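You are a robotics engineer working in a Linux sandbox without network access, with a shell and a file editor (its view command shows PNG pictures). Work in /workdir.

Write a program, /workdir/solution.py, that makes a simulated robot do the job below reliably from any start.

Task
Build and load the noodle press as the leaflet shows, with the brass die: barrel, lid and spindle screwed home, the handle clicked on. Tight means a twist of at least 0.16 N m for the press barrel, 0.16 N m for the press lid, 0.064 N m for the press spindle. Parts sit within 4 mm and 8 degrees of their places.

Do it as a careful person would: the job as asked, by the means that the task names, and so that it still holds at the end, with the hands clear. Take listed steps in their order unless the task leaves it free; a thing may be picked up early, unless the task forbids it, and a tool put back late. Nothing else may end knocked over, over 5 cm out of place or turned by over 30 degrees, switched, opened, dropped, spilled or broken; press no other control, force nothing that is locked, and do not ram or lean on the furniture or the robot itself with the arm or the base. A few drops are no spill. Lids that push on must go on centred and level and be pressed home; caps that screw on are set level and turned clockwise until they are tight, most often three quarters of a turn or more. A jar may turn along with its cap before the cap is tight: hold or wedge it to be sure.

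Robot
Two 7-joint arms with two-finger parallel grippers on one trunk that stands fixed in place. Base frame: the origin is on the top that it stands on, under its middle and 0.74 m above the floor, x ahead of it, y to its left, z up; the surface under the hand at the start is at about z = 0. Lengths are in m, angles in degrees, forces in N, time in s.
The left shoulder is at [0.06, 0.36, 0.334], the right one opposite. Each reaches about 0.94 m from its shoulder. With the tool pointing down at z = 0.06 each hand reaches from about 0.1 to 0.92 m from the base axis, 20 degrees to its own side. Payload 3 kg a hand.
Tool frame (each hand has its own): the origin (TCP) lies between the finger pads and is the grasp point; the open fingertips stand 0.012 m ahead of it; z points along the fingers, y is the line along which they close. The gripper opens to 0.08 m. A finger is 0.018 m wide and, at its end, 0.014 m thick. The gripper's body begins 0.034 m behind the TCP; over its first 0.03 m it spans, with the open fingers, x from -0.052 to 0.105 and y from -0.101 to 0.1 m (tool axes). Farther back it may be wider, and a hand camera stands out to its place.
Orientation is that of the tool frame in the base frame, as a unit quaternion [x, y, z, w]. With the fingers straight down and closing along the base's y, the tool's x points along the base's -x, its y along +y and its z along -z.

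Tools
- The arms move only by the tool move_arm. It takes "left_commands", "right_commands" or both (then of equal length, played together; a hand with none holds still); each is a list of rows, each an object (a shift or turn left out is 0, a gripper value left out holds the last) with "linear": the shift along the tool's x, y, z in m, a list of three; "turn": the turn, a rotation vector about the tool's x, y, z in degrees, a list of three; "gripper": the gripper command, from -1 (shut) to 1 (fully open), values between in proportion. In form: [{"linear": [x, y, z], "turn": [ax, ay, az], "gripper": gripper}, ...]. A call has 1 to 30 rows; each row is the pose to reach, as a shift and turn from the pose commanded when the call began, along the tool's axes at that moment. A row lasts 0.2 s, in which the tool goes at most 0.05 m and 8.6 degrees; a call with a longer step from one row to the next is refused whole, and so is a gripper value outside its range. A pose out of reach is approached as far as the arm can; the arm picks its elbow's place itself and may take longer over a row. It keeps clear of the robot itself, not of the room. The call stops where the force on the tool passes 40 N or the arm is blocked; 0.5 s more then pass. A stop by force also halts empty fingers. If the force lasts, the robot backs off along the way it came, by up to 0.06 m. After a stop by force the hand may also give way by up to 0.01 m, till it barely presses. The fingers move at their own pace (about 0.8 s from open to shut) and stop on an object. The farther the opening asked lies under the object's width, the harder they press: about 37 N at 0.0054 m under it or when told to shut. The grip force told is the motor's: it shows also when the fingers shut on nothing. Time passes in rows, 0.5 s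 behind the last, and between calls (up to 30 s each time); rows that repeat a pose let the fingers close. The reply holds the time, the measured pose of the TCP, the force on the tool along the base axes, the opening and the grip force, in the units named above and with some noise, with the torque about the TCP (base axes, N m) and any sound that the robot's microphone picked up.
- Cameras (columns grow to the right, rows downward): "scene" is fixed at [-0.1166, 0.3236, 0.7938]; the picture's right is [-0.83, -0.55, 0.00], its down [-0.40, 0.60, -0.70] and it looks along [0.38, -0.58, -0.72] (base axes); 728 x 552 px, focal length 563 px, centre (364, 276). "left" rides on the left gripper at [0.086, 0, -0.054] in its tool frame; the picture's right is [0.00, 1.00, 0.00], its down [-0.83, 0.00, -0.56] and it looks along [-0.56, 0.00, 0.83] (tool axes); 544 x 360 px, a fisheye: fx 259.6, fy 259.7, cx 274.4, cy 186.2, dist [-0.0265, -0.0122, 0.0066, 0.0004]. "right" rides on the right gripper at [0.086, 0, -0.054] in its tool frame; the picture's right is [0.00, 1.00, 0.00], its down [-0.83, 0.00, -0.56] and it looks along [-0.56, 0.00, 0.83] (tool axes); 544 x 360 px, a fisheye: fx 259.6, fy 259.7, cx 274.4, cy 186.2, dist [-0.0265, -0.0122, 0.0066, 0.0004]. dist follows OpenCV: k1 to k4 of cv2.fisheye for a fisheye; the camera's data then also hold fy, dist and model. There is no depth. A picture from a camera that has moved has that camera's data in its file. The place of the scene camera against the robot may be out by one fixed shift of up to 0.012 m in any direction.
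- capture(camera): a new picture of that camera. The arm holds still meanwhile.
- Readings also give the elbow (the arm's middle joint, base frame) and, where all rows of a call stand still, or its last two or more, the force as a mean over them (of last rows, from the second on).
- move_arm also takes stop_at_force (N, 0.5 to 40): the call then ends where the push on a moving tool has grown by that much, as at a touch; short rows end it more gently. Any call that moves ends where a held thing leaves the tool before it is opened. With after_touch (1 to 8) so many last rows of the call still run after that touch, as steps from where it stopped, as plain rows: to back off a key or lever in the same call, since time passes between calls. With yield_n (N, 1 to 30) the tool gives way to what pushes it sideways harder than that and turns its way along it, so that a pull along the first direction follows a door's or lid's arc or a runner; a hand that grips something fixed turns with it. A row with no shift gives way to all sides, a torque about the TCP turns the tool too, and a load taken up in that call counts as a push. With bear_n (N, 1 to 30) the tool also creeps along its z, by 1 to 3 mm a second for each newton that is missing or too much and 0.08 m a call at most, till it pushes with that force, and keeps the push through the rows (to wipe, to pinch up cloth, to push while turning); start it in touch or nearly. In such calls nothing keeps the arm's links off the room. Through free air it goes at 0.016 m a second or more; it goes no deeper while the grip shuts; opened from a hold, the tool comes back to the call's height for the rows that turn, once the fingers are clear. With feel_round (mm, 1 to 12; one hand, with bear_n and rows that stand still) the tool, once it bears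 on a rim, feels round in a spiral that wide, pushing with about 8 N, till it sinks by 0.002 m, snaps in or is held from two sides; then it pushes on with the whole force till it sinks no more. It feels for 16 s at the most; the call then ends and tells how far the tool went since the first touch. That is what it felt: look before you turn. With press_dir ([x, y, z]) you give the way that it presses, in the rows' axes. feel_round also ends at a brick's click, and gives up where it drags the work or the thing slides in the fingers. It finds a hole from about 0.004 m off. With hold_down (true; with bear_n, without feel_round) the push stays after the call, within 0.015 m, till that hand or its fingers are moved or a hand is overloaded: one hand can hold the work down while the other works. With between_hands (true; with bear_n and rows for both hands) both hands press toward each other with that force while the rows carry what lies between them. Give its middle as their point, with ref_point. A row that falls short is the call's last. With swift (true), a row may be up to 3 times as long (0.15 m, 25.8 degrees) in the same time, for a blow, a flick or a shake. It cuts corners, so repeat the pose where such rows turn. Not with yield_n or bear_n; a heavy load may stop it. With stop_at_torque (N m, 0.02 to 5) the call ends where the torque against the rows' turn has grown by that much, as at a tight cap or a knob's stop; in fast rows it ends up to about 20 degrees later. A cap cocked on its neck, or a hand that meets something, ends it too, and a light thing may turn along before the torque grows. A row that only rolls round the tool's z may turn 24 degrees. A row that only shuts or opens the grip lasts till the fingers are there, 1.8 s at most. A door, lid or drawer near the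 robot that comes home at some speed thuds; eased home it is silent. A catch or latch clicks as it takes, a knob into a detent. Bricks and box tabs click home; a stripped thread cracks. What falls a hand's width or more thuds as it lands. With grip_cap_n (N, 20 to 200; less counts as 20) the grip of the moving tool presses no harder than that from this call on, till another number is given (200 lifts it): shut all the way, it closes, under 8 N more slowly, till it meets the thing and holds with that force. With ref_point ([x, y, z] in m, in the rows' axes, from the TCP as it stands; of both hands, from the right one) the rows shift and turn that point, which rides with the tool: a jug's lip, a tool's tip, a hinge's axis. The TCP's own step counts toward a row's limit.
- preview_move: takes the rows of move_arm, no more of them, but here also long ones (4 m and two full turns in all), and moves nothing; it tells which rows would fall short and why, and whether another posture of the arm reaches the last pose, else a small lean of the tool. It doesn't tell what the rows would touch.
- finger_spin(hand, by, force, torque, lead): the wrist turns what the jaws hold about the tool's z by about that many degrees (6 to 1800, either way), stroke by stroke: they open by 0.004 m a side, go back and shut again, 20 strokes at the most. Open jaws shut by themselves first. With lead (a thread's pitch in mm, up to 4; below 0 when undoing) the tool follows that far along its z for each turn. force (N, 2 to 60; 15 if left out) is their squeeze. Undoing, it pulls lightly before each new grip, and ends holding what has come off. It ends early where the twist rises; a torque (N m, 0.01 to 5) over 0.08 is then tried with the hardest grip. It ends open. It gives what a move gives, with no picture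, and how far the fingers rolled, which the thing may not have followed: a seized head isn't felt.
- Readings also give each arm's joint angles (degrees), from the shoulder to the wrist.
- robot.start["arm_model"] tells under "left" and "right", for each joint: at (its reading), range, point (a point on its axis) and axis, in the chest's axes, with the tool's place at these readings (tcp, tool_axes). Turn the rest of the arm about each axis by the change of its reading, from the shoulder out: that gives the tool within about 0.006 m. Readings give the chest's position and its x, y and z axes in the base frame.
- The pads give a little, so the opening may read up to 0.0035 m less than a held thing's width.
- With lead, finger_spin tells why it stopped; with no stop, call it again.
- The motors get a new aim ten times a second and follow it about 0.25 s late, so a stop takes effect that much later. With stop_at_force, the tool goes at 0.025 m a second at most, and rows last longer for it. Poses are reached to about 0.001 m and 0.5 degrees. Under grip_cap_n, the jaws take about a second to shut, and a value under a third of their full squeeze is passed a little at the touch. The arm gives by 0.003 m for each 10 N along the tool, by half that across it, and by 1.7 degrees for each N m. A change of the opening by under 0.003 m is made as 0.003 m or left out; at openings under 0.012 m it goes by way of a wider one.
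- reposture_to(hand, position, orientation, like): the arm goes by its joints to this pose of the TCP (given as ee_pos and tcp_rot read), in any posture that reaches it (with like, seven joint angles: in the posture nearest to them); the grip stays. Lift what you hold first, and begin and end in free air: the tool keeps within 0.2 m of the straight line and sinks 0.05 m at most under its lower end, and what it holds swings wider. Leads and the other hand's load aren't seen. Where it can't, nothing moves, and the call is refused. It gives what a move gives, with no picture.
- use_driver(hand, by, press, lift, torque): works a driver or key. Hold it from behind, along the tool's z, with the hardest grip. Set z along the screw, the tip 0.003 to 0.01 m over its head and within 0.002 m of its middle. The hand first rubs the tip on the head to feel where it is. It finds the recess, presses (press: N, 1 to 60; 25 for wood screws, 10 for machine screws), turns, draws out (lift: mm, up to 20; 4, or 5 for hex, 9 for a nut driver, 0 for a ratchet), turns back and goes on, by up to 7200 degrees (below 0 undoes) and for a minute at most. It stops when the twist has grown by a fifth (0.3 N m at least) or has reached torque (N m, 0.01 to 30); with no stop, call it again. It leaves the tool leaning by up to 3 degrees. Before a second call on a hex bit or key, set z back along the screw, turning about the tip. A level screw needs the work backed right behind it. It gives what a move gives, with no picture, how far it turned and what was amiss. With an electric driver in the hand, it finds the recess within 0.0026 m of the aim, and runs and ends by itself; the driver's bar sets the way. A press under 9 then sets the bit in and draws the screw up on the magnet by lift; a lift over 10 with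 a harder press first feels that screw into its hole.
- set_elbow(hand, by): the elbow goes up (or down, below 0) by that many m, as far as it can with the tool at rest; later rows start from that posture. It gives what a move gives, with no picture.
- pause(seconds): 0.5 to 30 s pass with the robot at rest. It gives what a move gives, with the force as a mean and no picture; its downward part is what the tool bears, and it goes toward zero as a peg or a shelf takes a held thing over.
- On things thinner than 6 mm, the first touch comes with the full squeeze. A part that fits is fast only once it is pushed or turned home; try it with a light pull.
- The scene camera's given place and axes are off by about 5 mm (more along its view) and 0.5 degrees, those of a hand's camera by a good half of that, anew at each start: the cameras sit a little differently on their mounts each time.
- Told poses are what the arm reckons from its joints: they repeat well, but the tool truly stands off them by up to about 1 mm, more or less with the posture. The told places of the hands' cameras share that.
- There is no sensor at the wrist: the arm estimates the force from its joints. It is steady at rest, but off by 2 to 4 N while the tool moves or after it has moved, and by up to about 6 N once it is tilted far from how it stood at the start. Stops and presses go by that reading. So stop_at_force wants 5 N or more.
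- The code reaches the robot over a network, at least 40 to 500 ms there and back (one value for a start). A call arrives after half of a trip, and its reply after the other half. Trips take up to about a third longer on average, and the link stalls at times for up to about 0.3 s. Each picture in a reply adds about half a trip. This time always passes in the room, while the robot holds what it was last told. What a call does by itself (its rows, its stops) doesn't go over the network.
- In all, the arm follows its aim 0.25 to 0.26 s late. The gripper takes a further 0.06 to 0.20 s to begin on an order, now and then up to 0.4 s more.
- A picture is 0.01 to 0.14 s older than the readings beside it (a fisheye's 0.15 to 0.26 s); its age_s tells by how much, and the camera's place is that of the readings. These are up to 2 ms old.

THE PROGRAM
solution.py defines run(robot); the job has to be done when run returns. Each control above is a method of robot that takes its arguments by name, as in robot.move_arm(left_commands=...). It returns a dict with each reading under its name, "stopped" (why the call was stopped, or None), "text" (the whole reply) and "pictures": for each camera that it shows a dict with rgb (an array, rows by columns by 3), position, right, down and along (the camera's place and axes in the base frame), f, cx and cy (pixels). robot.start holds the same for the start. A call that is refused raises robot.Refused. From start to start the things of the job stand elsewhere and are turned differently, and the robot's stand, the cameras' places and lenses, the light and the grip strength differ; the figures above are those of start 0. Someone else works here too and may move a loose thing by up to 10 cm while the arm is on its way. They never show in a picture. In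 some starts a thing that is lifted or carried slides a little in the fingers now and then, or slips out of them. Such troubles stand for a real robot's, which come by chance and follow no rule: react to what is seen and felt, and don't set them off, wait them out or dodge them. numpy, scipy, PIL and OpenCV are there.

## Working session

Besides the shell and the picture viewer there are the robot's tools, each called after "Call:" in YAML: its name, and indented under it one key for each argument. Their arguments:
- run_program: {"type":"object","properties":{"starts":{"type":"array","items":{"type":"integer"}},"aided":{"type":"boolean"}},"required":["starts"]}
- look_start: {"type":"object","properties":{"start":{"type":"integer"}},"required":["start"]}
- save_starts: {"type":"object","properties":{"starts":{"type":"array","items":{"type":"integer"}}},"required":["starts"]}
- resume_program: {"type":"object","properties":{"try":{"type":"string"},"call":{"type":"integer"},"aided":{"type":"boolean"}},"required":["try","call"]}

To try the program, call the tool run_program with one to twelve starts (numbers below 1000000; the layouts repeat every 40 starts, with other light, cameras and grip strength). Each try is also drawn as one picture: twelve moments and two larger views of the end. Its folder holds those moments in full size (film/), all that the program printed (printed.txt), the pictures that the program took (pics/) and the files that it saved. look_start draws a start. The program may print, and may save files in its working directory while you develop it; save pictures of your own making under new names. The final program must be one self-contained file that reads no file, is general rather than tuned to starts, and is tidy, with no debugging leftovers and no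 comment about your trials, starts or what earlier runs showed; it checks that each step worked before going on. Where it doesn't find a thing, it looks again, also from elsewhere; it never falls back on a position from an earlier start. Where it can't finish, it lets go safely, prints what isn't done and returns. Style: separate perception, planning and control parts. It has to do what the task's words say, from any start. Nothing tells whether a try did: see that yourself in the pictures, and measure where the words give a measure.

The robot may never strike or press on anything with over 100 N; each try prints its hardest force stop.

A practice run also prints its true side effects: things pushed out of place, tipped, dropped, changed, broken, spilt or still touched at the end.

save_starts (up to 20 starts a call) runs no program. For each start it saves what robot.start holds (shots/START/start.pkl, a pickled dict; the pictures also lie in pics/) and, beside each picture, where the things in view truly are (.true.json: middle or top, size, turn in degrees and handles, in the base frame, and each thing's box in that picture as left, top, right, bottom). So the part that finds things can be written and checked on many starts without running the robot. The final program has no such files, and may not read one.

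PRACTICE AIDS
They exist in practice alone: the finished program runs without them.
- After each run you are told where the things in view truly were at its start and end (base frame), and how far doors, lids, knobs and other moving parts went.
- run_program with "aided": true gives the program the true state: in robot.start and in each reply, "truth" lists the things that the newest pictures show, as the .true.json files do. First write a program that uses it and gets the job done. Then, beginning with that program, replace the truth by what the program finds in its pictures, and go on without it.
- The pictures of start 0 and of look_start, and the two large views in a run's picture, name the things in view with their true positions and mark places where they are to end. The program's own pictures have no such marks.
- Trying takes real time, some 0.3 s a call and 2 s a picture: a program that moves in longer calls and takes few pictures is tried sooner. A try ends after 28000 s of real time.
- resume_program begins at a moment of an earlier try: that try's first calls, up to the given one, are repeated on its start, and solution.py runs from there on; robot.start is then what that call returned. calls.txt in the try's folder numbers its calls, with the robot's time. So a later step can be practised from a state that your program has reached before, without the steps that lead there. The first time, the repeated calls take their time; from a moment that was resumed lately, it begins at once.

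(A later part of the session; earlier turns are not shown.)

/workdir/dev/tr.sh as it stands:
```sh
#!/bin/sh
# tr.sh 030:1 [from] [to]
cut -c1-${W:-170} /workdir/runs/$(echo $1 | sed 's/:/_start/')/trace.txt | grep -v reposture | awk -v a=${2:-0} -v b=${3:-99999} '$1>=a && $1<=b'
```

```bash
cd /workdir && ls && diff -rq src src_090; wc -l src/*.py
```

```text
dev
pics
runs
shots
solution.py
src
src_041
src_047
src_050
src_063
src_072
src_075
src_078
src_084
src_086
src_090
start0
trace.txt
v
   313 src/a_base.py
   278 src/b1_view.py
   368 src/b2_find.py
   655 src/c_plan.py
   339 src/d_control.py
   502 src/e_job.py
  2455 total
```

```bash
cd /workdir && W=170 dev/tr.sh 092:246 | head -120
```

```text
 138.5  press [310.8, -108.1, 0.0] [4.5, -0.8, 2.1] [-0.6, 1.0, -4.4]
 138.5 FIT die
 138.5  plan die left press lean 0->0 open 0.062 cost 2.0 cpu 0.4
 148.9  see 18 die 0.74 True err [0.7, 2.1, 0.0] tilt 0/0
 159.2  gripped 19 0.38/1.00 moved [0.6, 0.0, 0.0] 0.0 deg err [0.3, -0.1, 0.0] tilt 0/0 gap 0.0431 
 167.3  slide 20 0.50 [-0.5, -0.0, 0.4] 0.1 deg err [-0.5, -1.1, -0.8] tilt 0/0 (before err [-0.3, -0.6, -0.4] tilt 0/0)
 173.4   feel True to 0.0790 at [310.9, -108.8, 88.0] part z 0.0700 [-0.6, -2.6, -1.4]
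 175.2   feel False to 0.1060 at [311.9, -107.6, 105.7] part z 0.0877 [1.3, -0.1, -2.6]
 175.2  slide 21 0.54 [1.0, 0.0, -0.2] 6.1 deg err [-0.1, -0.6, -0.1] tilt 6/5 (before err [-0.2, -0.9, -0.3] tilt 0/5)
 182.3   feel True to 0.0788 at [313.7, -107.7, 89.7] part z 0.0718 [0.7, -0.3, 0.1]
 184.2   feel False to 0.1058 at [313.2, -107.4, 105.5] part z 0.0876 [0.4, -0.7, -2.9]
 184.2  slide 22 0.53 [-0.2, 0.0, 0.7] 5.6 deg err [-0.4, -1.7, -1.1] tilt 1/0 (before err [-0.2, -0.8, -0.4] tilt 6/0)
 188.7   feel True to 0.0796 at [309.7, -106.1, 89.2] part z 0.0713 [0.8, -0.5, -1.8]
 190.5   feel False to 0.1066 at [309.1, -105.7, 106.5] part z 0.0886 [1.5, -0.3, -2.3]
 190.5  slide 23 0.51 [0.7, 0.0, 0.2] 7.7 deg err [-0.4, -1.3, -0.6] tilt 2/2 (before err [-0.3, -1.0, -0.4] tilt 6/2)
 194.2   feel True to 0.0791 at [312.2, -104.9, 89.7] part z 0.0719 [0.6, -0.2, 0.3]
 196.0   feel False to 0.1061 at [311.8, -104.8, 105.8] part z 0.0880 [0.9, 0.0, -1.7]
 196.0  slide 24 0.50 [1.2, 0.0, -0.1] 8.2 deg err [-0.6, -1.2, -0.0] tilt 1/0 (before err [-0.6, -1.4, -0.1] tilt 8/0)
 201.0   feel True to 0.0788 at [310.2, -109.0, 85.5] part z 0.0677 [-0.8, -1.0, -0.3]
 217.4   feel False to 0.0900 at [310.8, -109.0, 93.0]  [1.8, -0.4, 5.5]
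 220.2  on_press 25 0.76/0.97 moved [0.0, 0.0, 0.5] 0.0 deg err [0.8, 1.9, -0.5] tilt 0/0 gap 0.0562 
 220.2 FIT barrel
 220.2  plan barrel right press lean 15->78 open 0.069 cost 4.5 cpu 0.5
 239.2  see 26 barrel 0.43 True err [-0.7, 3.3, -0.3] tilt 93/93
 253.1  gripped 27 0.29/1.00 moved [1.6, 0.0, -0.4] 0.0 deg err [-1.5, 1.6, -0.3] tilt 93/93 gap 0.0500 
 262.9  slide 28 0.62 [-0.1, 0.0, 0.3] 0.1 deg err [-0.5, 1.5, -3.4] tilt 0/1 (before err [-0.6, 1.6, -3.2] tilt 0/1)
 270.8   feel True to 0.1047 at [310.4, -109.4, 109.2] part z 0.0665 [-3.4, -4.0, 0.6]
 279.3  leaning 29 0.54 0.7 deg err [0.7, 2.4, -1.5] tilt 1/0
 309.5    finger_spin   310.0
 310.4    elbow [5.0, -13.0, 45.0, 164.0, 21.0, 26.0, 70.0] -> [5.0, -13.0, 45.0, 164.0, 21.0, 26.0, 70.0]
 310.4   spin right False [309.6, -109.3, 139.6]
 338.1    finger_spin   310.0
 339.0    elbow [8.0, -12.0, 42.0, 164.0, 19.0, 26.0, 22.0] -> [8.0, -12.0, 42.0, 164.0, 19.0, 26.0, 22.0]
 339.0   spin right False [309.4, -109.5, 137.4]
 363.1    finger_spin the twist at the wrist rose to the torque asked for  114.0
 364.1    elbow [14.0, -11.0, 34.0, 164.0, 14.0, 25.0, -22.0] -> [14.0, -11.0, 34.0, 164.0, 14.0, 25.0, -22.0]
 364.1   spin right True [309.2, -110.0, 136.8]
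 367.2  on_press 30 0.55/1.00 moved [0.0, 0.0, 0.6] 0.0 deg err [0.8, 1.9, -0.6] tilt 0/0 gap 0.0676 
 367.2 FIT dough
 367.2  plan dough right press lean 0->0 open 0.058 cost 1.5 cpu 0.7
 372.5  see 31 saucer 0.13 True err [-1.0, 1.9, -0.5] tilt 0/0
 372.5  see 31 dough 0.42 True err [-0.5, 0.9, 0.0] tilt 0/0
 389.5   soft 0.0364 1.6 True 0.0026
 396.2  slide 33 0.23 [-2.4, 0.0, 1.5] 0.1 deg err [0.2, 0.9, -0.1] tilt 1/5 (before err [0.2, -1.5, 1.5] tilt 0/5)
 410.2   feel False to 0.1698 at [311.2, -110.2, 169.8] part z 0.1115 [-0.2, 1.1, 0.0]
 413.1  loaded True
 413.1 FIT piston
 413.1  plan piston left press lean 0->0 open 0.062 cost 1.7 cpu 0.6
 432.9  see 35 piston 0.48 True err [0.7, 1.8, 0.0] tilt 0/0
 448.9   grip False 0.0 28.3 [486.8, -198.4, 23.5] [0.0, -0.1, -0.8]
 448.9 TROUBLE the fingers did not get hold of the piston
 448.9 RECOVER piston [0.487, -0.198, 0.024]
 463.2  see 37 spindle 0.39 True err [0.6, 1.8, 0.0] tilt 0/0 yaw -10/-97.0
 463.2  see 37 piston 0.79 True err [1.4, 2.1, 0.0] tilt 0/0
 463.2  plan piston left press lean 15->15 open 0.062 cost 1.9 cpu 0.7
 469.1  see 38 piston 0.76 True err [1.1, 2.3, 0.0] tilt 0/0
 479.6  gripped 39 0.36/1.00 moved [-0.9, 0.0, -0.3] 0.0 deg err [1.0, -0.1, 0.0] tilt 0/0 gap 0.0427 
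 487.3  slide 40 0.68 [0.7, 0.0, -0.2] 0.7 deg err [0.5, 1.1, 0.6] tilt 1/0 (before err [0.2, 0.6, 0.2] tilt 0/0)
 494.1   feel False to 0.1687 at [310.9, -108.9, 169.1] part z 0.1444 [0.5, 0.0, -0.2]
 497.0  on_press 41 0.69/0.94 moved [-0.5, -0.0, 1.7] 0.0 deg err [0.8, 1.9, -1.7] tilt 0/0 gap 0.0557 
 497.0 FIT lid
 497.0  plan lid left press lean 15->15 open 0.076 cost 2.2 cpu 0.9
 503.3  see 42 lid 0.63 True err [1.2, 1.8, -0.5] tilt 0/0
 512.4  gripped 43 0.37/1.00 moved [-2.2, 0.0, -0.6] 0.0 deg err [-1.7, 1.1, -0.5] tilt 0/0 gap 0.0586 
 520.1  slide 44 0.46 [0.3, 0.0, -0.1] 0.4 deg err [0.1, 0.7, -0.1] tilt 1/0 (before err [0.1, 0.6, -0.3] tilt 0/0)
 527.3   feel True to 0.1648 at [310.7, -109.2, 171.1] part z 0.1493 [-0.3, -4.0, -1.9]
 561.2    finger_spin   310.0
 562.7    elbow [-3.0, 28.0, 65.0, 129.0, -37.0, 44.0, -148.0] -> [29.0, 14.0, 33.0, 131.0, -12.0, 38.0, -165.0]
 562.7   spin left False [310.6, -110.0, 165.9]
 590.5    finger_spin   310.0
 591.5    elbow [25.0, 15.0, 36.0, 131.0, -15.0, 38.0, -113.0] -> [25.0, 15.0, 36.0, 131.0, -15.0, 38.0, -113.0]
 591.5   spin left False [310.1, -109.9, 163.0]
 616.9    finger_spin the twist at the wrist rose to the torque asked for  114.0
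 617.8    elbow [29.0, 14.0, 32.0, 131.0, -12.0, 38.0, -68.0] -> [29.0, 14.0, 32.0, 131.0, -12.0, 38.0, -68.0]
 617.8   spin left True [310.4, -109.6, 163.0]
 620.4  on_press 45 0.66/0.83 moved [0.0, -0.0, 0.9] 0.0 deg err [0.8, 1.9, -1.4] tilt 0/0 gap 0.0740 
 620.4 FIT spindle
 620.4  plan spindle left press lean 0->0 open 0.038 cost 1.5 cpu 0.4
 625.4  see 46 block 0.08 True err [0.8, 2.0, 0.0] tilt 0/0
 625.4  see 46 spindle 0.44 True err [0.9, 1.9, 0.0] tilt 0/0 yaw -7/-97.0
 635.9  gripped 47 0.54/1.00 moved [0.6, 0.0, 0.0] 0.0 deg err [2.1, 2.5, 0.0] tilt 0/0 yaw -7/-97.0 gap 0.0194 
 643.0  slide 48 0.62 [-0.7, 0.0, 0.1] 0.4 deg err [-2.1, 1.1, -0.6] tilt 0/0 yaw 90/0.0 (before err [-2.4, 1.3, -0.5] tilt 0/0 yaw 90/0.0)
 643.0  hanging 48 0.39/1.00 moved [-5.2, 2.7, -0.2] 4.2 deg err [-0.2, 1.2, -0.4] tilt 4/0 yaw 90/0.0 gap 0.0194 (before err [-2.4, 1.3, -0.5] tilt 0/0 yaw 90/0.0)
 648.9   feel True to 0.2533 at [308.3, -108.5, 258.8] part z 0.1785 [-2.8, -1.0, -2.2]
 655.3   orbit [312.3, -110.0, 177.1] [11.8, -1.9, 1.7]
 657.0   feel True to 0.2634 at [312.7, -109.9, 257.4] part z 0.1771 [1.4, -0.1, -0.4]
 702.6    finger_spin   464.0
 703.5    elbow [30.0, 3.0, 33.0, 127.0, -3.0, 50.0, -145.0] -> [30.0, 3.0, 33.0, 127.0, -3.0, 50.0, -145.0]
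 703.5   spin left False [309.7, -109.7, 253.6]
 740.5    finger_spin   464.0
 741.4    elbow [31.0, 4.0, 32.0, 128.0, -3.0, 49.0, -69.0] -> [31.0, 4.0, 32.0, 128.0, -3.0, 49.0, -69.0]
 741.4   spin left False [310.2, -109.9, 248.0]
 753.4    finger_spin the twist at the wrist rose to the torque asked for  11.0
 754.3    elbow [30.0, 4.0, 32.0, 128.0, -4.0, 49.0, -86.0] -> [30.0, 4.0, 32.0, 128.0, -4.0, 49.0, -86.0]
 754.3   spin left True [310.2, -109.8, 247.6]
 757.1  on_press 49 0.66/0.87 moved [-0.0, 0.0, 0.8] 0.1 deg err [0.8, 1.9, -0.8] tilt 0/0 yaw 90/0.0 gap 0.0356 
 757.1 FIT handle
 757.1  plan handle left press lean 0->0 open 0.044 cost 3.8 cpu 0.2
 761.6    elbow [36.0, -21.0, 30.0, 143.0, 13.0, 56.0, -107.0] -> [57.0, -19.0, 11.0, 144.0, 4.0, 55.0, -100.0]
 764.3  see 50 handle 0.63 True err [1.0, 2.2, -0.5] tilt 0/0 yaw 15/-165.0
 775.1  gripped 51 0.28/1.00 moved [-0.2, 0.0, 0.0] 0.0 deg err [1.8, 0.3, -0.5] tilt 0/0 yaw 15/-165.0 gap 0.0251 
 783.3  slide 52 0.32 [-0.1, -0.0, 0.0] 0.1 deg err [0.6, 1.8, 0.1] tilt 0/0 yaw 90/-90.0 (before err [0.6, 1.8, 0.1] tilt 0/0 yaw 90/-90.0)
 793.5   feel True to 0.2641 at [310.7, -108.3, 270.2] part z 0.2541 [-0.6, -0.1, 1.2]
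 805.6  on_press 53 0.50/0.79 moved [-0.0, -0.0, -0.0] 0.3 deg err [0.8, 1.9, -0.5] tilt 0/0 yaw 90/-90.0 gap 0.0252 
 811.3    move_arm stopped in row 17 (left hand): the force on the tool changed by as much as  snap 
 811.3   feel True to 0.2500 at [310.5, -108.8, 268.9]  [-0.1, 1.7, 1.3]
 814.4   feel True to 0.2749 at [310.5, -108.6, 269.0]  [0.9, 0.2, -1.0]
 818.9  on_press 54 0.67/0.87 moved [-0.0, 0.0, 0.7] 0.3 deg err [0.8, 1.9, -0.2] tilt 0/0 yaw 90/-90.0 gap 0.0421 
 831.2 END
```

```bash
cd /workdir && cat src/*.py > solution.py && awk 'length>100' solution.py | wc -l && python3 -c "import solution; print('ok')" && grep -n -i -E "truth|open\(|debug|trace|pickle|\.json" solution.py | head; wc solution.py; cp solution.py dev/final_090.py
```

```text
0
ok
  2455  13643 118487 solution.py
```

Call:
run_program:
  starts: [300,301,302,303,304,305,306,307,308,309,310,311]

```text
start 300: the program ran to its end; ended at 929 s after 340 calls; force stops 1, the hardest at 40 N; side effects: none; picture: runs/093_start300/film.png
truly, at the start (base frame, m): brass vermicelli die middle [0.476, 0.22, 0.007], turned 51.0 degrees; rice dough roll middle [0.423, 0.415, 0.034], turned 81.0 degrees; press piston middle [0.45, -0.302, 0.012], turned 72.0 degrees; press barrel middle [0.335, 0.281, 0.027], turned -132.0 degrees; press lid middle [0.265, -0.21, 0.019], turned -52.0 degrees; press spindle middle [0.382, -0.08, 0.056], turned -73.0 degrees; press handle middle [0.446, -0.186, 0.012], turned -11.0 degrees; leaflet middle [0.625, 0.221, 0.133], turned -89.0 degrees; spindle block middle [0.382, -0.08, 0.015], turned 107.0 degrees
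truly, at the end (base frame, m): press piston middle [0.31, 0.14, 0.153], turned 116.0 degrees; press barrel middle [0.31, 0.14, 0.108], turned -30.0 degrees; press lid middle [0.31, 0.14, 0.162], turned -23.0 degrees; press spindle middle [0.31, 0.14, 0.217], turned 45.0 degrees; press handle middle [0.31, 0.14, 0.264], turned 90.0 degrees
The press is built and loaded.

start 301: the program ran to its end; ended at 839 s after 336 calls; force stops 0; side effects: none; picture: runs/093_start301/film.png
truly, at the start (base frame, m): brass vermicelli die middle [0.367, 0.255, 0.007], turned 23.0 degrees; rice dough roll middle [0.4, 0.456, 0.034], turned 58.0 degrees; press piston middle [0.43, -0.163, 0.012], turned -149.0 degrees; press barrel middle [0.438, 0.141, 0.027], turned -128.0 degrees; press lid middle [0.304, -0.157, 0.019], turned -96.0 degrees; press spindle middle [0.464, 0.0, 0.056], turned -78.0 degrees; press handle middle [0.447, -0.284, 0.012], turned -8.0 degrees; leaflet middle [0.659, 0.044, 0.133], turned -95.0 degrees; spindle block middle [0.464, 0.0, 0.015], turned 102.0 degrees
truly, at the end (base frame, m): press piston middle [0.31, 0.14, 0.153], turned -103.0 degrees; press barrel middle [0.31, 0.14, 0.108], turned -60.0 degrees; press lid middle [0.31, 0.14, 0.162], turned -81.0 degrees; press spindle middle [0.31, 0.14, 0.217], turned 5.0 degrees; press handle middle [0.31, 0.14, 0.264], turned 91.0 degrees
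The press is built and loaded.

start 302: the program ran to its end; ended at 977 s after 347 calls; force stops 0; side effects: none; picture: runs/093_start302/film.png
truly, at the start (base frame, m): brass vermicelli die middle [0.221, 0.065, 0.007], turned -22.0 degrees; rice dough roll middle [0.377, 0.484, 0.034], turned 115.0 degrees; press piston middle [0.179, 0.152, 0.012], turned -140.0 degrees; press barrel middle [0.407, 0.285, 0.027], turned -112.0 degrees; press lid middle [0.225, -0.118, 0.019], turned 71.0 degrees; press spindle middle [0.337, 0.064, 0.056], turned -110.0 degrees; press handle middle [0.392, -0.125, 0.012], turned -50.0 degrees; leaflet middle [0.608, 0.146, 0.133], turned -91.0 degrees; dough saucer middle [0.377, 0.484, 0.007], turned 115.0 degrees; spindle block middle [0.337, 0.064, 0.015], turned 70.0 degrees; steel ribbon die middle [0.26, 0.38, 0.007], turned -90.0 degrees
truly, at the end (base frame, m): press piston middle [0.31, 0.14, 0.153], turned 130.0 degrees; press barrel middle [0.31, 0.14, 0.108], turned 45.0 degrees; press lid middle [0.31, 0.14, 0.162], turned 100.0 degrees; press spindle middle [0.31, 0.14, 0.217], turned -26.0 degrees; press handle middle [0.31, 0.14, 0.264], turned -90.0 degrees
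The press is built and loaded.

start 303: the program ran to its end; ended at 920 s after 354 calls; force stops 0; side effects: none; picture: runs/093_start303/film.png
truly, at the start (base frame, m): brass vermicelli die middle [0.093, 0.117, 0.007], turned -113.0 degrees; rice dough roll middle [0.384, 0.359, 0.034], turned 87.0 degrees; press piston middle [0.259, -0.161, 0.012], turned -87.0 degrees; press barrel middle [0.395, 0.157, 0.027], turned -50.0 degrees; press lid middle [0.235, 0.144, 0.019], turned -67.0 degrees; press spindle middle [0.316, -0.067, 0.056], turned -70.0 degrees; press handle middle [0.399, -0.135, 0.012], turned 88.0 degrees; leaflet middle [0.654, 0.113, 0.133], turned -88.0 degrees; spindle block middle [0.316, -0.067, 0.015], turned 110.0 degrees; dough saucer middle [0.384, 0.359, 0.007], turned 87.0 degrees
truly, at the end (base frame, m): press barrel middle [0.31, 0.04, 0.108], turned 165.0 degrees; press lid middle [0.31, 0.04, 0.162], turned -52.0 degrees; press spindle middle [0.31, 0.04, 0.217], turned -47.0 degrees; press handle middle [0.31, 0.04, 0.264], turned 91.0 degrees
The press is built and loaded.

start 304: the program ran to its end; ended at 1025 s after 381 calls; force stops 0; side effects: none; picture: runs/093_start304/film.png
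truly, at the start (base frame, m): brass vermicelli die middle [0.15, 0.134, 0.007], turned -106.0 degrees; rice dough roll middle [0.354, 0.389, 0.034], turned 95.0 degrees; press piston middle [0.491, -0.253, 0.012], turned 8.0 degrees; press barrel middle [0.36, 0.143, 0.027], turned -25.0 degrees; press lid middle [0.192, 0.012, 0.019], turned -82.0 degrees; press spindle middle [0.418, -0.142, 0.056], turned -107.0 degrees; press handle middle [0.251, -0.204, 0.012], turned -17.0 degrees; leaflet middle [0.571, 0.164, 0.133], turned -101.0 degrees; spindle block middle [0.418, -0.142, 0.015], turned 73.0 degrees; dough saucer middle [0.354, 0.389, 0.007], turned 95.0 degrees; steel ribbon die middle [0.26, 0.28, 0.007], turned -90.0 degrees
truly, at the end (base frame, m): press barrel middle [0.31, 0.04, 0.108], turned 105.0 degrees; press lid middle [0.31, 0.04, 0.162], turned -112.0 degrees; press spindle middle [0.31, 0.04, 0.217], turned -45.0 degrees; press handle middle [0.31, 0.04, 0.264], turned 90.0 degrees
Trying again, as the die slipped out of the fingers.
The press is built and loaded.

start 305: the program ran to its end; ended at 904 s after 351 calls; force stops 0; side effects: none; picture: runs/093_start305/film.png
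truly, at the start (base frame, m): brass vermicelli die middle [0.42, 0.333, 0.007], turned 105.0 degrees; rice dough roll middle [0.321, 0.476, 0.034], turned 92.0 degrees; press piston middle [0.324, 0.263, 0.012], turned 176.0 degrees; press barrel middle [0.509, 0.444, 0.027], turned 72.0 degrees; press lid middle [0.182, -0.234, 0.019], turned 66.0 degrees; press spindle middle [0.455, 0.047, 0.056], turned -119.0 degrees; press handle middle [0.171, 0.145, 0.012], turned 172.0 degrees; leaflet middle [0.672, 0.161, 0.133], turned -91.0 degrees; spindle block middle [0.455, 0.047, 0.015], turned 61.0 degrees; dough saucer middle [0.321, 0.476, 0.007], turned 92.0 degrees; gas knob middle [0.475, 0.63, 0.014], turned -135.0 degrees; inner cap middle [0.39, 0.635, 0.007], turned -90.0 degrees; steel ribbon die middle [0.26, 0.38, 0.007], turned -90.0 degrees; gas knob middle [0.475, 0.705, 0.014], turned -55.0 degrees; brass inner crown middle [0.39, 0.715, 0.01], turned -90.0 degrees
truly, at the end (base frame, m): press piston middle [0.31, 0.14, 0.153], turned -109.0 degrees; press barrel middle [0.31, 0.14, 0.108], turned 1.0 degrees; press lid middle [0.31, 0.14, 0.162], turned 93.0 degrees; press spindle middle [0.31, 0.14, 0.217], turned -16.0 degrees; press handle middle [0.31, 0.14, 0.264], turned -90.0 degrees
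The press is built and loaded.

start 306: the program ran to its end; ended at 1005 s after 354 calls; force stops 0; side effects: none; picture: runs/093_start306/film.png
truly, at the start (base frame, m): brass vermicelli die middle [0.155, 0.201, 0.007], turned 110.0 degrees; rice dough roll middle [0.379, 0.339, 0.034], turned 83.0 degrees; press piston middle [0.312, -0.193, 0.012], turned -43.0 degrees; press barrel middle [0.435, 0.136, 0.027], turned 48.0 degrees; press lid middle [0.118, -0.003, 0.019], turned -56.0 degrees; press spindle middle [0.461, -0.019, 0.056], turned -128.0 degrees; press handle middle [0.248, -0.115, 0.012], turned 170.0 degrees; leaflet middle [0.637, 0.174, 0.133], turned -92.0 degrees; dough saucer middle [0.379, 0.339, 0.007], turned 83.0 degrees; spindle block middle [0.461, -0.019, 0.015], turned 52.0 degrees
truly, at the end (base frame, m): press barrel middle [0.31, 0.14, 0.108], turned 30.0 degrees; press lid middle [0.31, 0.14, 0.162], turned -157.0 degrees; press spindle middle [0.31, 0.14, 0.217], turned -16.0 degrees; press handle middle [0.31, 0.14, 0.264], turned -89.0 degrees
The press is built and loaded.

start 307: the program ran to its end; ended at 896 s after 357 calls; force stops 1, the hardest at 40 N; side effects: none; picture: runs/093_start307/film.png
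truly, at the start (base frame, m): brass vermicelli die middle [0.371, -0.069, 0.007], turned 167.0 degrees; rice dough roll middle [0.373, 0.189, 0.034], turned 114.0 degrees; press piston middle [0.149, -0.096, 0.012], turned 149.0 degrees; press barrel middle [0.283, -0.041, 0.027], turned -68.0 degrees; press lid middle [0.218, -0.48, 0.019], turned 58.0 degrees; press spindle middle [0.42, -0.292, 0.056], turned -84.0 degrees; press handle middle [0.488, -0.498, 0.012], turned -11.0 degrees; leaflet middle [0.666, -0.101, 0.133], turned -92.0 degrees; spindle block middle [0.42, -0.292, 0.015], turned 96.0 degrees; steel ribbon die middle [0.26, 0.08, 0.007], turned -90.0 degrees; dough saucer middle [0.373, 0.189, 0.007], turned 114.0 degrees
truly, at the end (base frame, m): press barrel middle [0.31, -0.16, 0.108], turned 30.0 degrees; press lid middle [0.31, -0.16, 0.162], turned 161.0 degrees; press spindle middle [0.31, -0.16, 0.217], turned -1.0 degrees; press handle middle [0.31, -0.16, 0.264], turned 90.0 degrees
The press is built and loaded.

start 308: the program ran to its end; ended at 1165 s after 451 calls; force stops 1, the hardest at 40 N; side effects: none; picture: runs/093_start308/film.png
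truly, at the start (base frame, m): brass vermicelli die middle [0.339, 0.092, 0.007], turned 83.0 degrees; rice dough roll middle [0.306, 0.285, 0.034], turned 88.0 degrees; press piston middle [0.195, -0.273, 0.012], turned -54.0 degrees; press barrel middle [0.37, 0.011, 0.027], turned 2.0 degrees; press lid middle [0.082, -0.175, 0.019], turned 87.0 degrees; press spindle middle [0.31, -0.188, 0.056], turned -115.0 degrees; press handle middle [0.287, -0.417, 0.012], turned -81.0 degrees; leaflet middle [0.563, -0.049, 0.133], turned -92.0 degrees; spindle block middle [0.31, -0.188, 0.015], turned 65.0 degrees
truly, at the end (base frame, m): press barrel middle [0.26, -0.06, 0.108], turned 31.0 degrees; press lid middle [0.26, -0.06, 0.162], turned -103.0 degrees; press spindle middle [0.26, -0.06, 0.217], turned -61.0 degrees; press handle middle [0.26, -0.06, 0.264], turned -91.0 degrees
Trying again, as the spindle slipped out of the fingers.
Trying again, as the fingers did not get hold of the handle.
The press is built and loaded.

start 309: the program ran to its end; ended at 873 s after 368 calls; force stops 0; side effects: none; picture: runs/093_start309/film.png
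truly, at the start (base frame, m): brass vermicelli die middle [0.375, -0.12, 0.007], turned 83.0 degrees; rice dough roll middle [0.249, 0.185, 0.034], turned 109.0 degrees; press piston middle [0.461, -0.307, 0.012], turned -24.0 degrees; press barrel middle [0.311, 0.008, 0.027], turned 108.0 degrees; press lid middle [0.222, -0.281, 0.019], turned 164.0 degrees; press spindle middle [0.246, -0.37, 0.056], turned -95.0 degrees; press handle middle [0.192, -0.549, 0.012], turned -15.0 degrees; leaflet middle [0.603, -0.033, 0.133], turned -83.0 degrees; spindle block middle [0.246, -0.37, 0.015], turned 85.0 degrees; steel ribbon die middle [0.21, 0.08, 0.007], turned -90.0 degrees; dough saucer middle [0.249, 0.185, 0.007], turned 109.0 degrees
truly, at the end (base frame, m): press barrel middle [0.26, -0.16, 0.108], turned 30.0 degrees; press lid middle [0.26, -0.16, 0.162], turned 163.0 degrees; press spindle middle [0.26, -0.16, 0.217], turned 60.0 degrees; press handle middle [0.26, -0.16, 0.264], turned 90.0 degrees
The press is built and loaded.

start 310: the program ran to its end; ended at 860 s after 323 calls; force stops 0; side effects: none; picture: runs/093_start310/film.png
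truly, at the start (base frame, m): brass vermicelli die middle [0.184, 0.049, 0.007], turned -13.0 degrees; rice dough roll middle [0.42, 0.23, 0.034], turned 108.0 degrees; press piston middle [0.329, -0.467, 0.012], turned 54.0 degrees; press barrel middle [0.423, -0.001, 0.027], turned -2.0 degrees; press lid middle [0.22, -0.053, 0.019], turned -104.0 degrees; press spindle middle [0.45, -0.206, 0.056], turned -126.0 degrees; press handle middle [0.535, -0.453, 0.012], turned 126.0 degrees; leaflet middle [0.655, 0.038, 0.133], turned -89.0 degrees; spindle block middle [0.45, -0.206, 0.015], turned 54.0 degrees; dough saucer middle [0.42, 0.23, 0.007], turned 108.0 degrees
truly, at the end (base frame, m): press barrel middle [0.31, -0.06, 0.108], turned 30.0 degrees; press lid middle [0.31, -0.06, 0.162], turned -90.0 degrees; press spindle middle [0.31, -0.06, 0.217], turned -46.0 degrees; press handle middle [0.31, -0.06, 0.264], turned -90.0 degrees
The press is built and loaded.

start 311: the program ran to its end; ended at 879 s after 378 calls; force stops 1, the hardest at 40 N; side effects: none; picture: runs/093_start311/film.png
truly, at the start (base frame, m): brass vermicelli die middle [0.374, -0.075, 0.007], turned -125.0 degrees; rice dough roll middle [0.408, 0.319, 0.034], turned 63.0 degrees; press piston middle [0.175, -0.065, 0.012], turned 22.0 degrees; press barrel middle [0.292, 0.118, 0.027], turned -139.0 degrees; press lid middle [0.438, -0.166, 0.019], turned 95.0 degrees; press spindle middle [0.243, -0.18, 0.056], turned -76.0 degrees; press handle middle [0.426, -0.28, 0.012], turned 146.0 degrees; leaflet middle [0.654, 0.004, 0.133], turned -93.0 degrees; spindle block middle [0.243, -0.179, 0.015], turned 104.0 degrees;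 dough saucer middle [0.408, 0.319, 0.007], turned 63.0 degrees
truly, at the end (base frame, m): press barrel middle [0.31, -0.01, 0.108], turned 105.0 degrees; press lid middle [0.31, -0.01, 0.162], turned 140.0 degrees; press spindle middle [0.31, -0.01, 0.217], turned 15.0 degrees; press handle middle [0.31, -0.01, 0.264], turned 90.0 degrees
Trying again, as the fingers did not get hold of the die.
Trying again, as the piston slipped out of the fingers.
The press is built and loaded.
```

View /workdir/runs/093_start308/film.png

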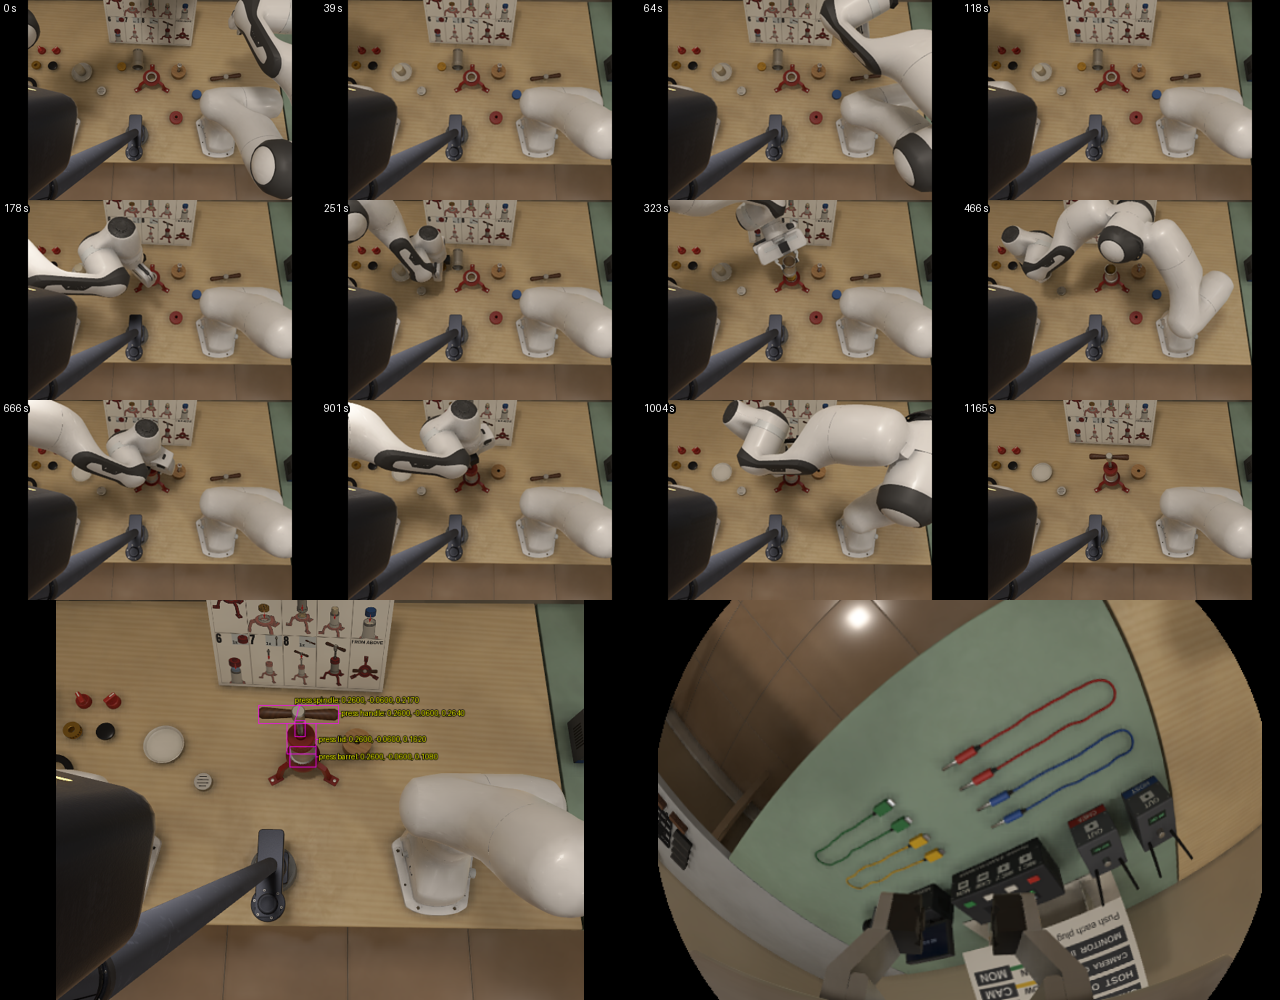

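```bash
cd /workdir && ls runs/093_start308 | head -20; head -c 600 runs/093_start308/calls.txt; echo; grep -c . runs/093_start308/calls.txt; grep -n -i "spin" runs/093_start308/calls.txt | cut -c1-220 | head -20
```

```text
calls.txt
film
film.png
pics
printed.txt
solution.py
1 0.9 s move_arm
2 2.4 s move_arm
3 3.4 s move_arm
4 5.3 s move_arm
5 5.8 s preview_move
6 9.0 s move_arm
7 12.9 s reposture_to
8 13.3 s preview_move
9 18.6 s move_arm
10 19.0 s capture
11 19.6 s preview_move
12 23.3 s move_arm
13 23.7 s capture
14 24.3 s preview_move
15 28.1 s move_arm
16 28.4 s capture
17 29.1 s preview_move
18 32.8 s move_arm
19 33.2 s capture
20 33.8 s preview_move
21 39.0 s move_arm
22 43.1 s reposture_to
23 47.5 s reposture_to
24 47.9 s preview_move
25 53.3 s move_arm
26 53.7 s capture
27 54.3 s preview_move
28 58.1 s move_arm
29 58.4 s capture
30 59.0 s preview_move
31 
451
157:157 368.6 s finger_spin
159:159 397.9 s finger_spin
161:161 414.4 s finger_spin
257:257 636.8 s finger_spin
259:259 666.1 s finger_spin
261:261 701.5 s finger_spin
324:324 849.0 s finger_spin
326:326 887.5 s finger_spin
328:328 900.5 s finger_spin
```

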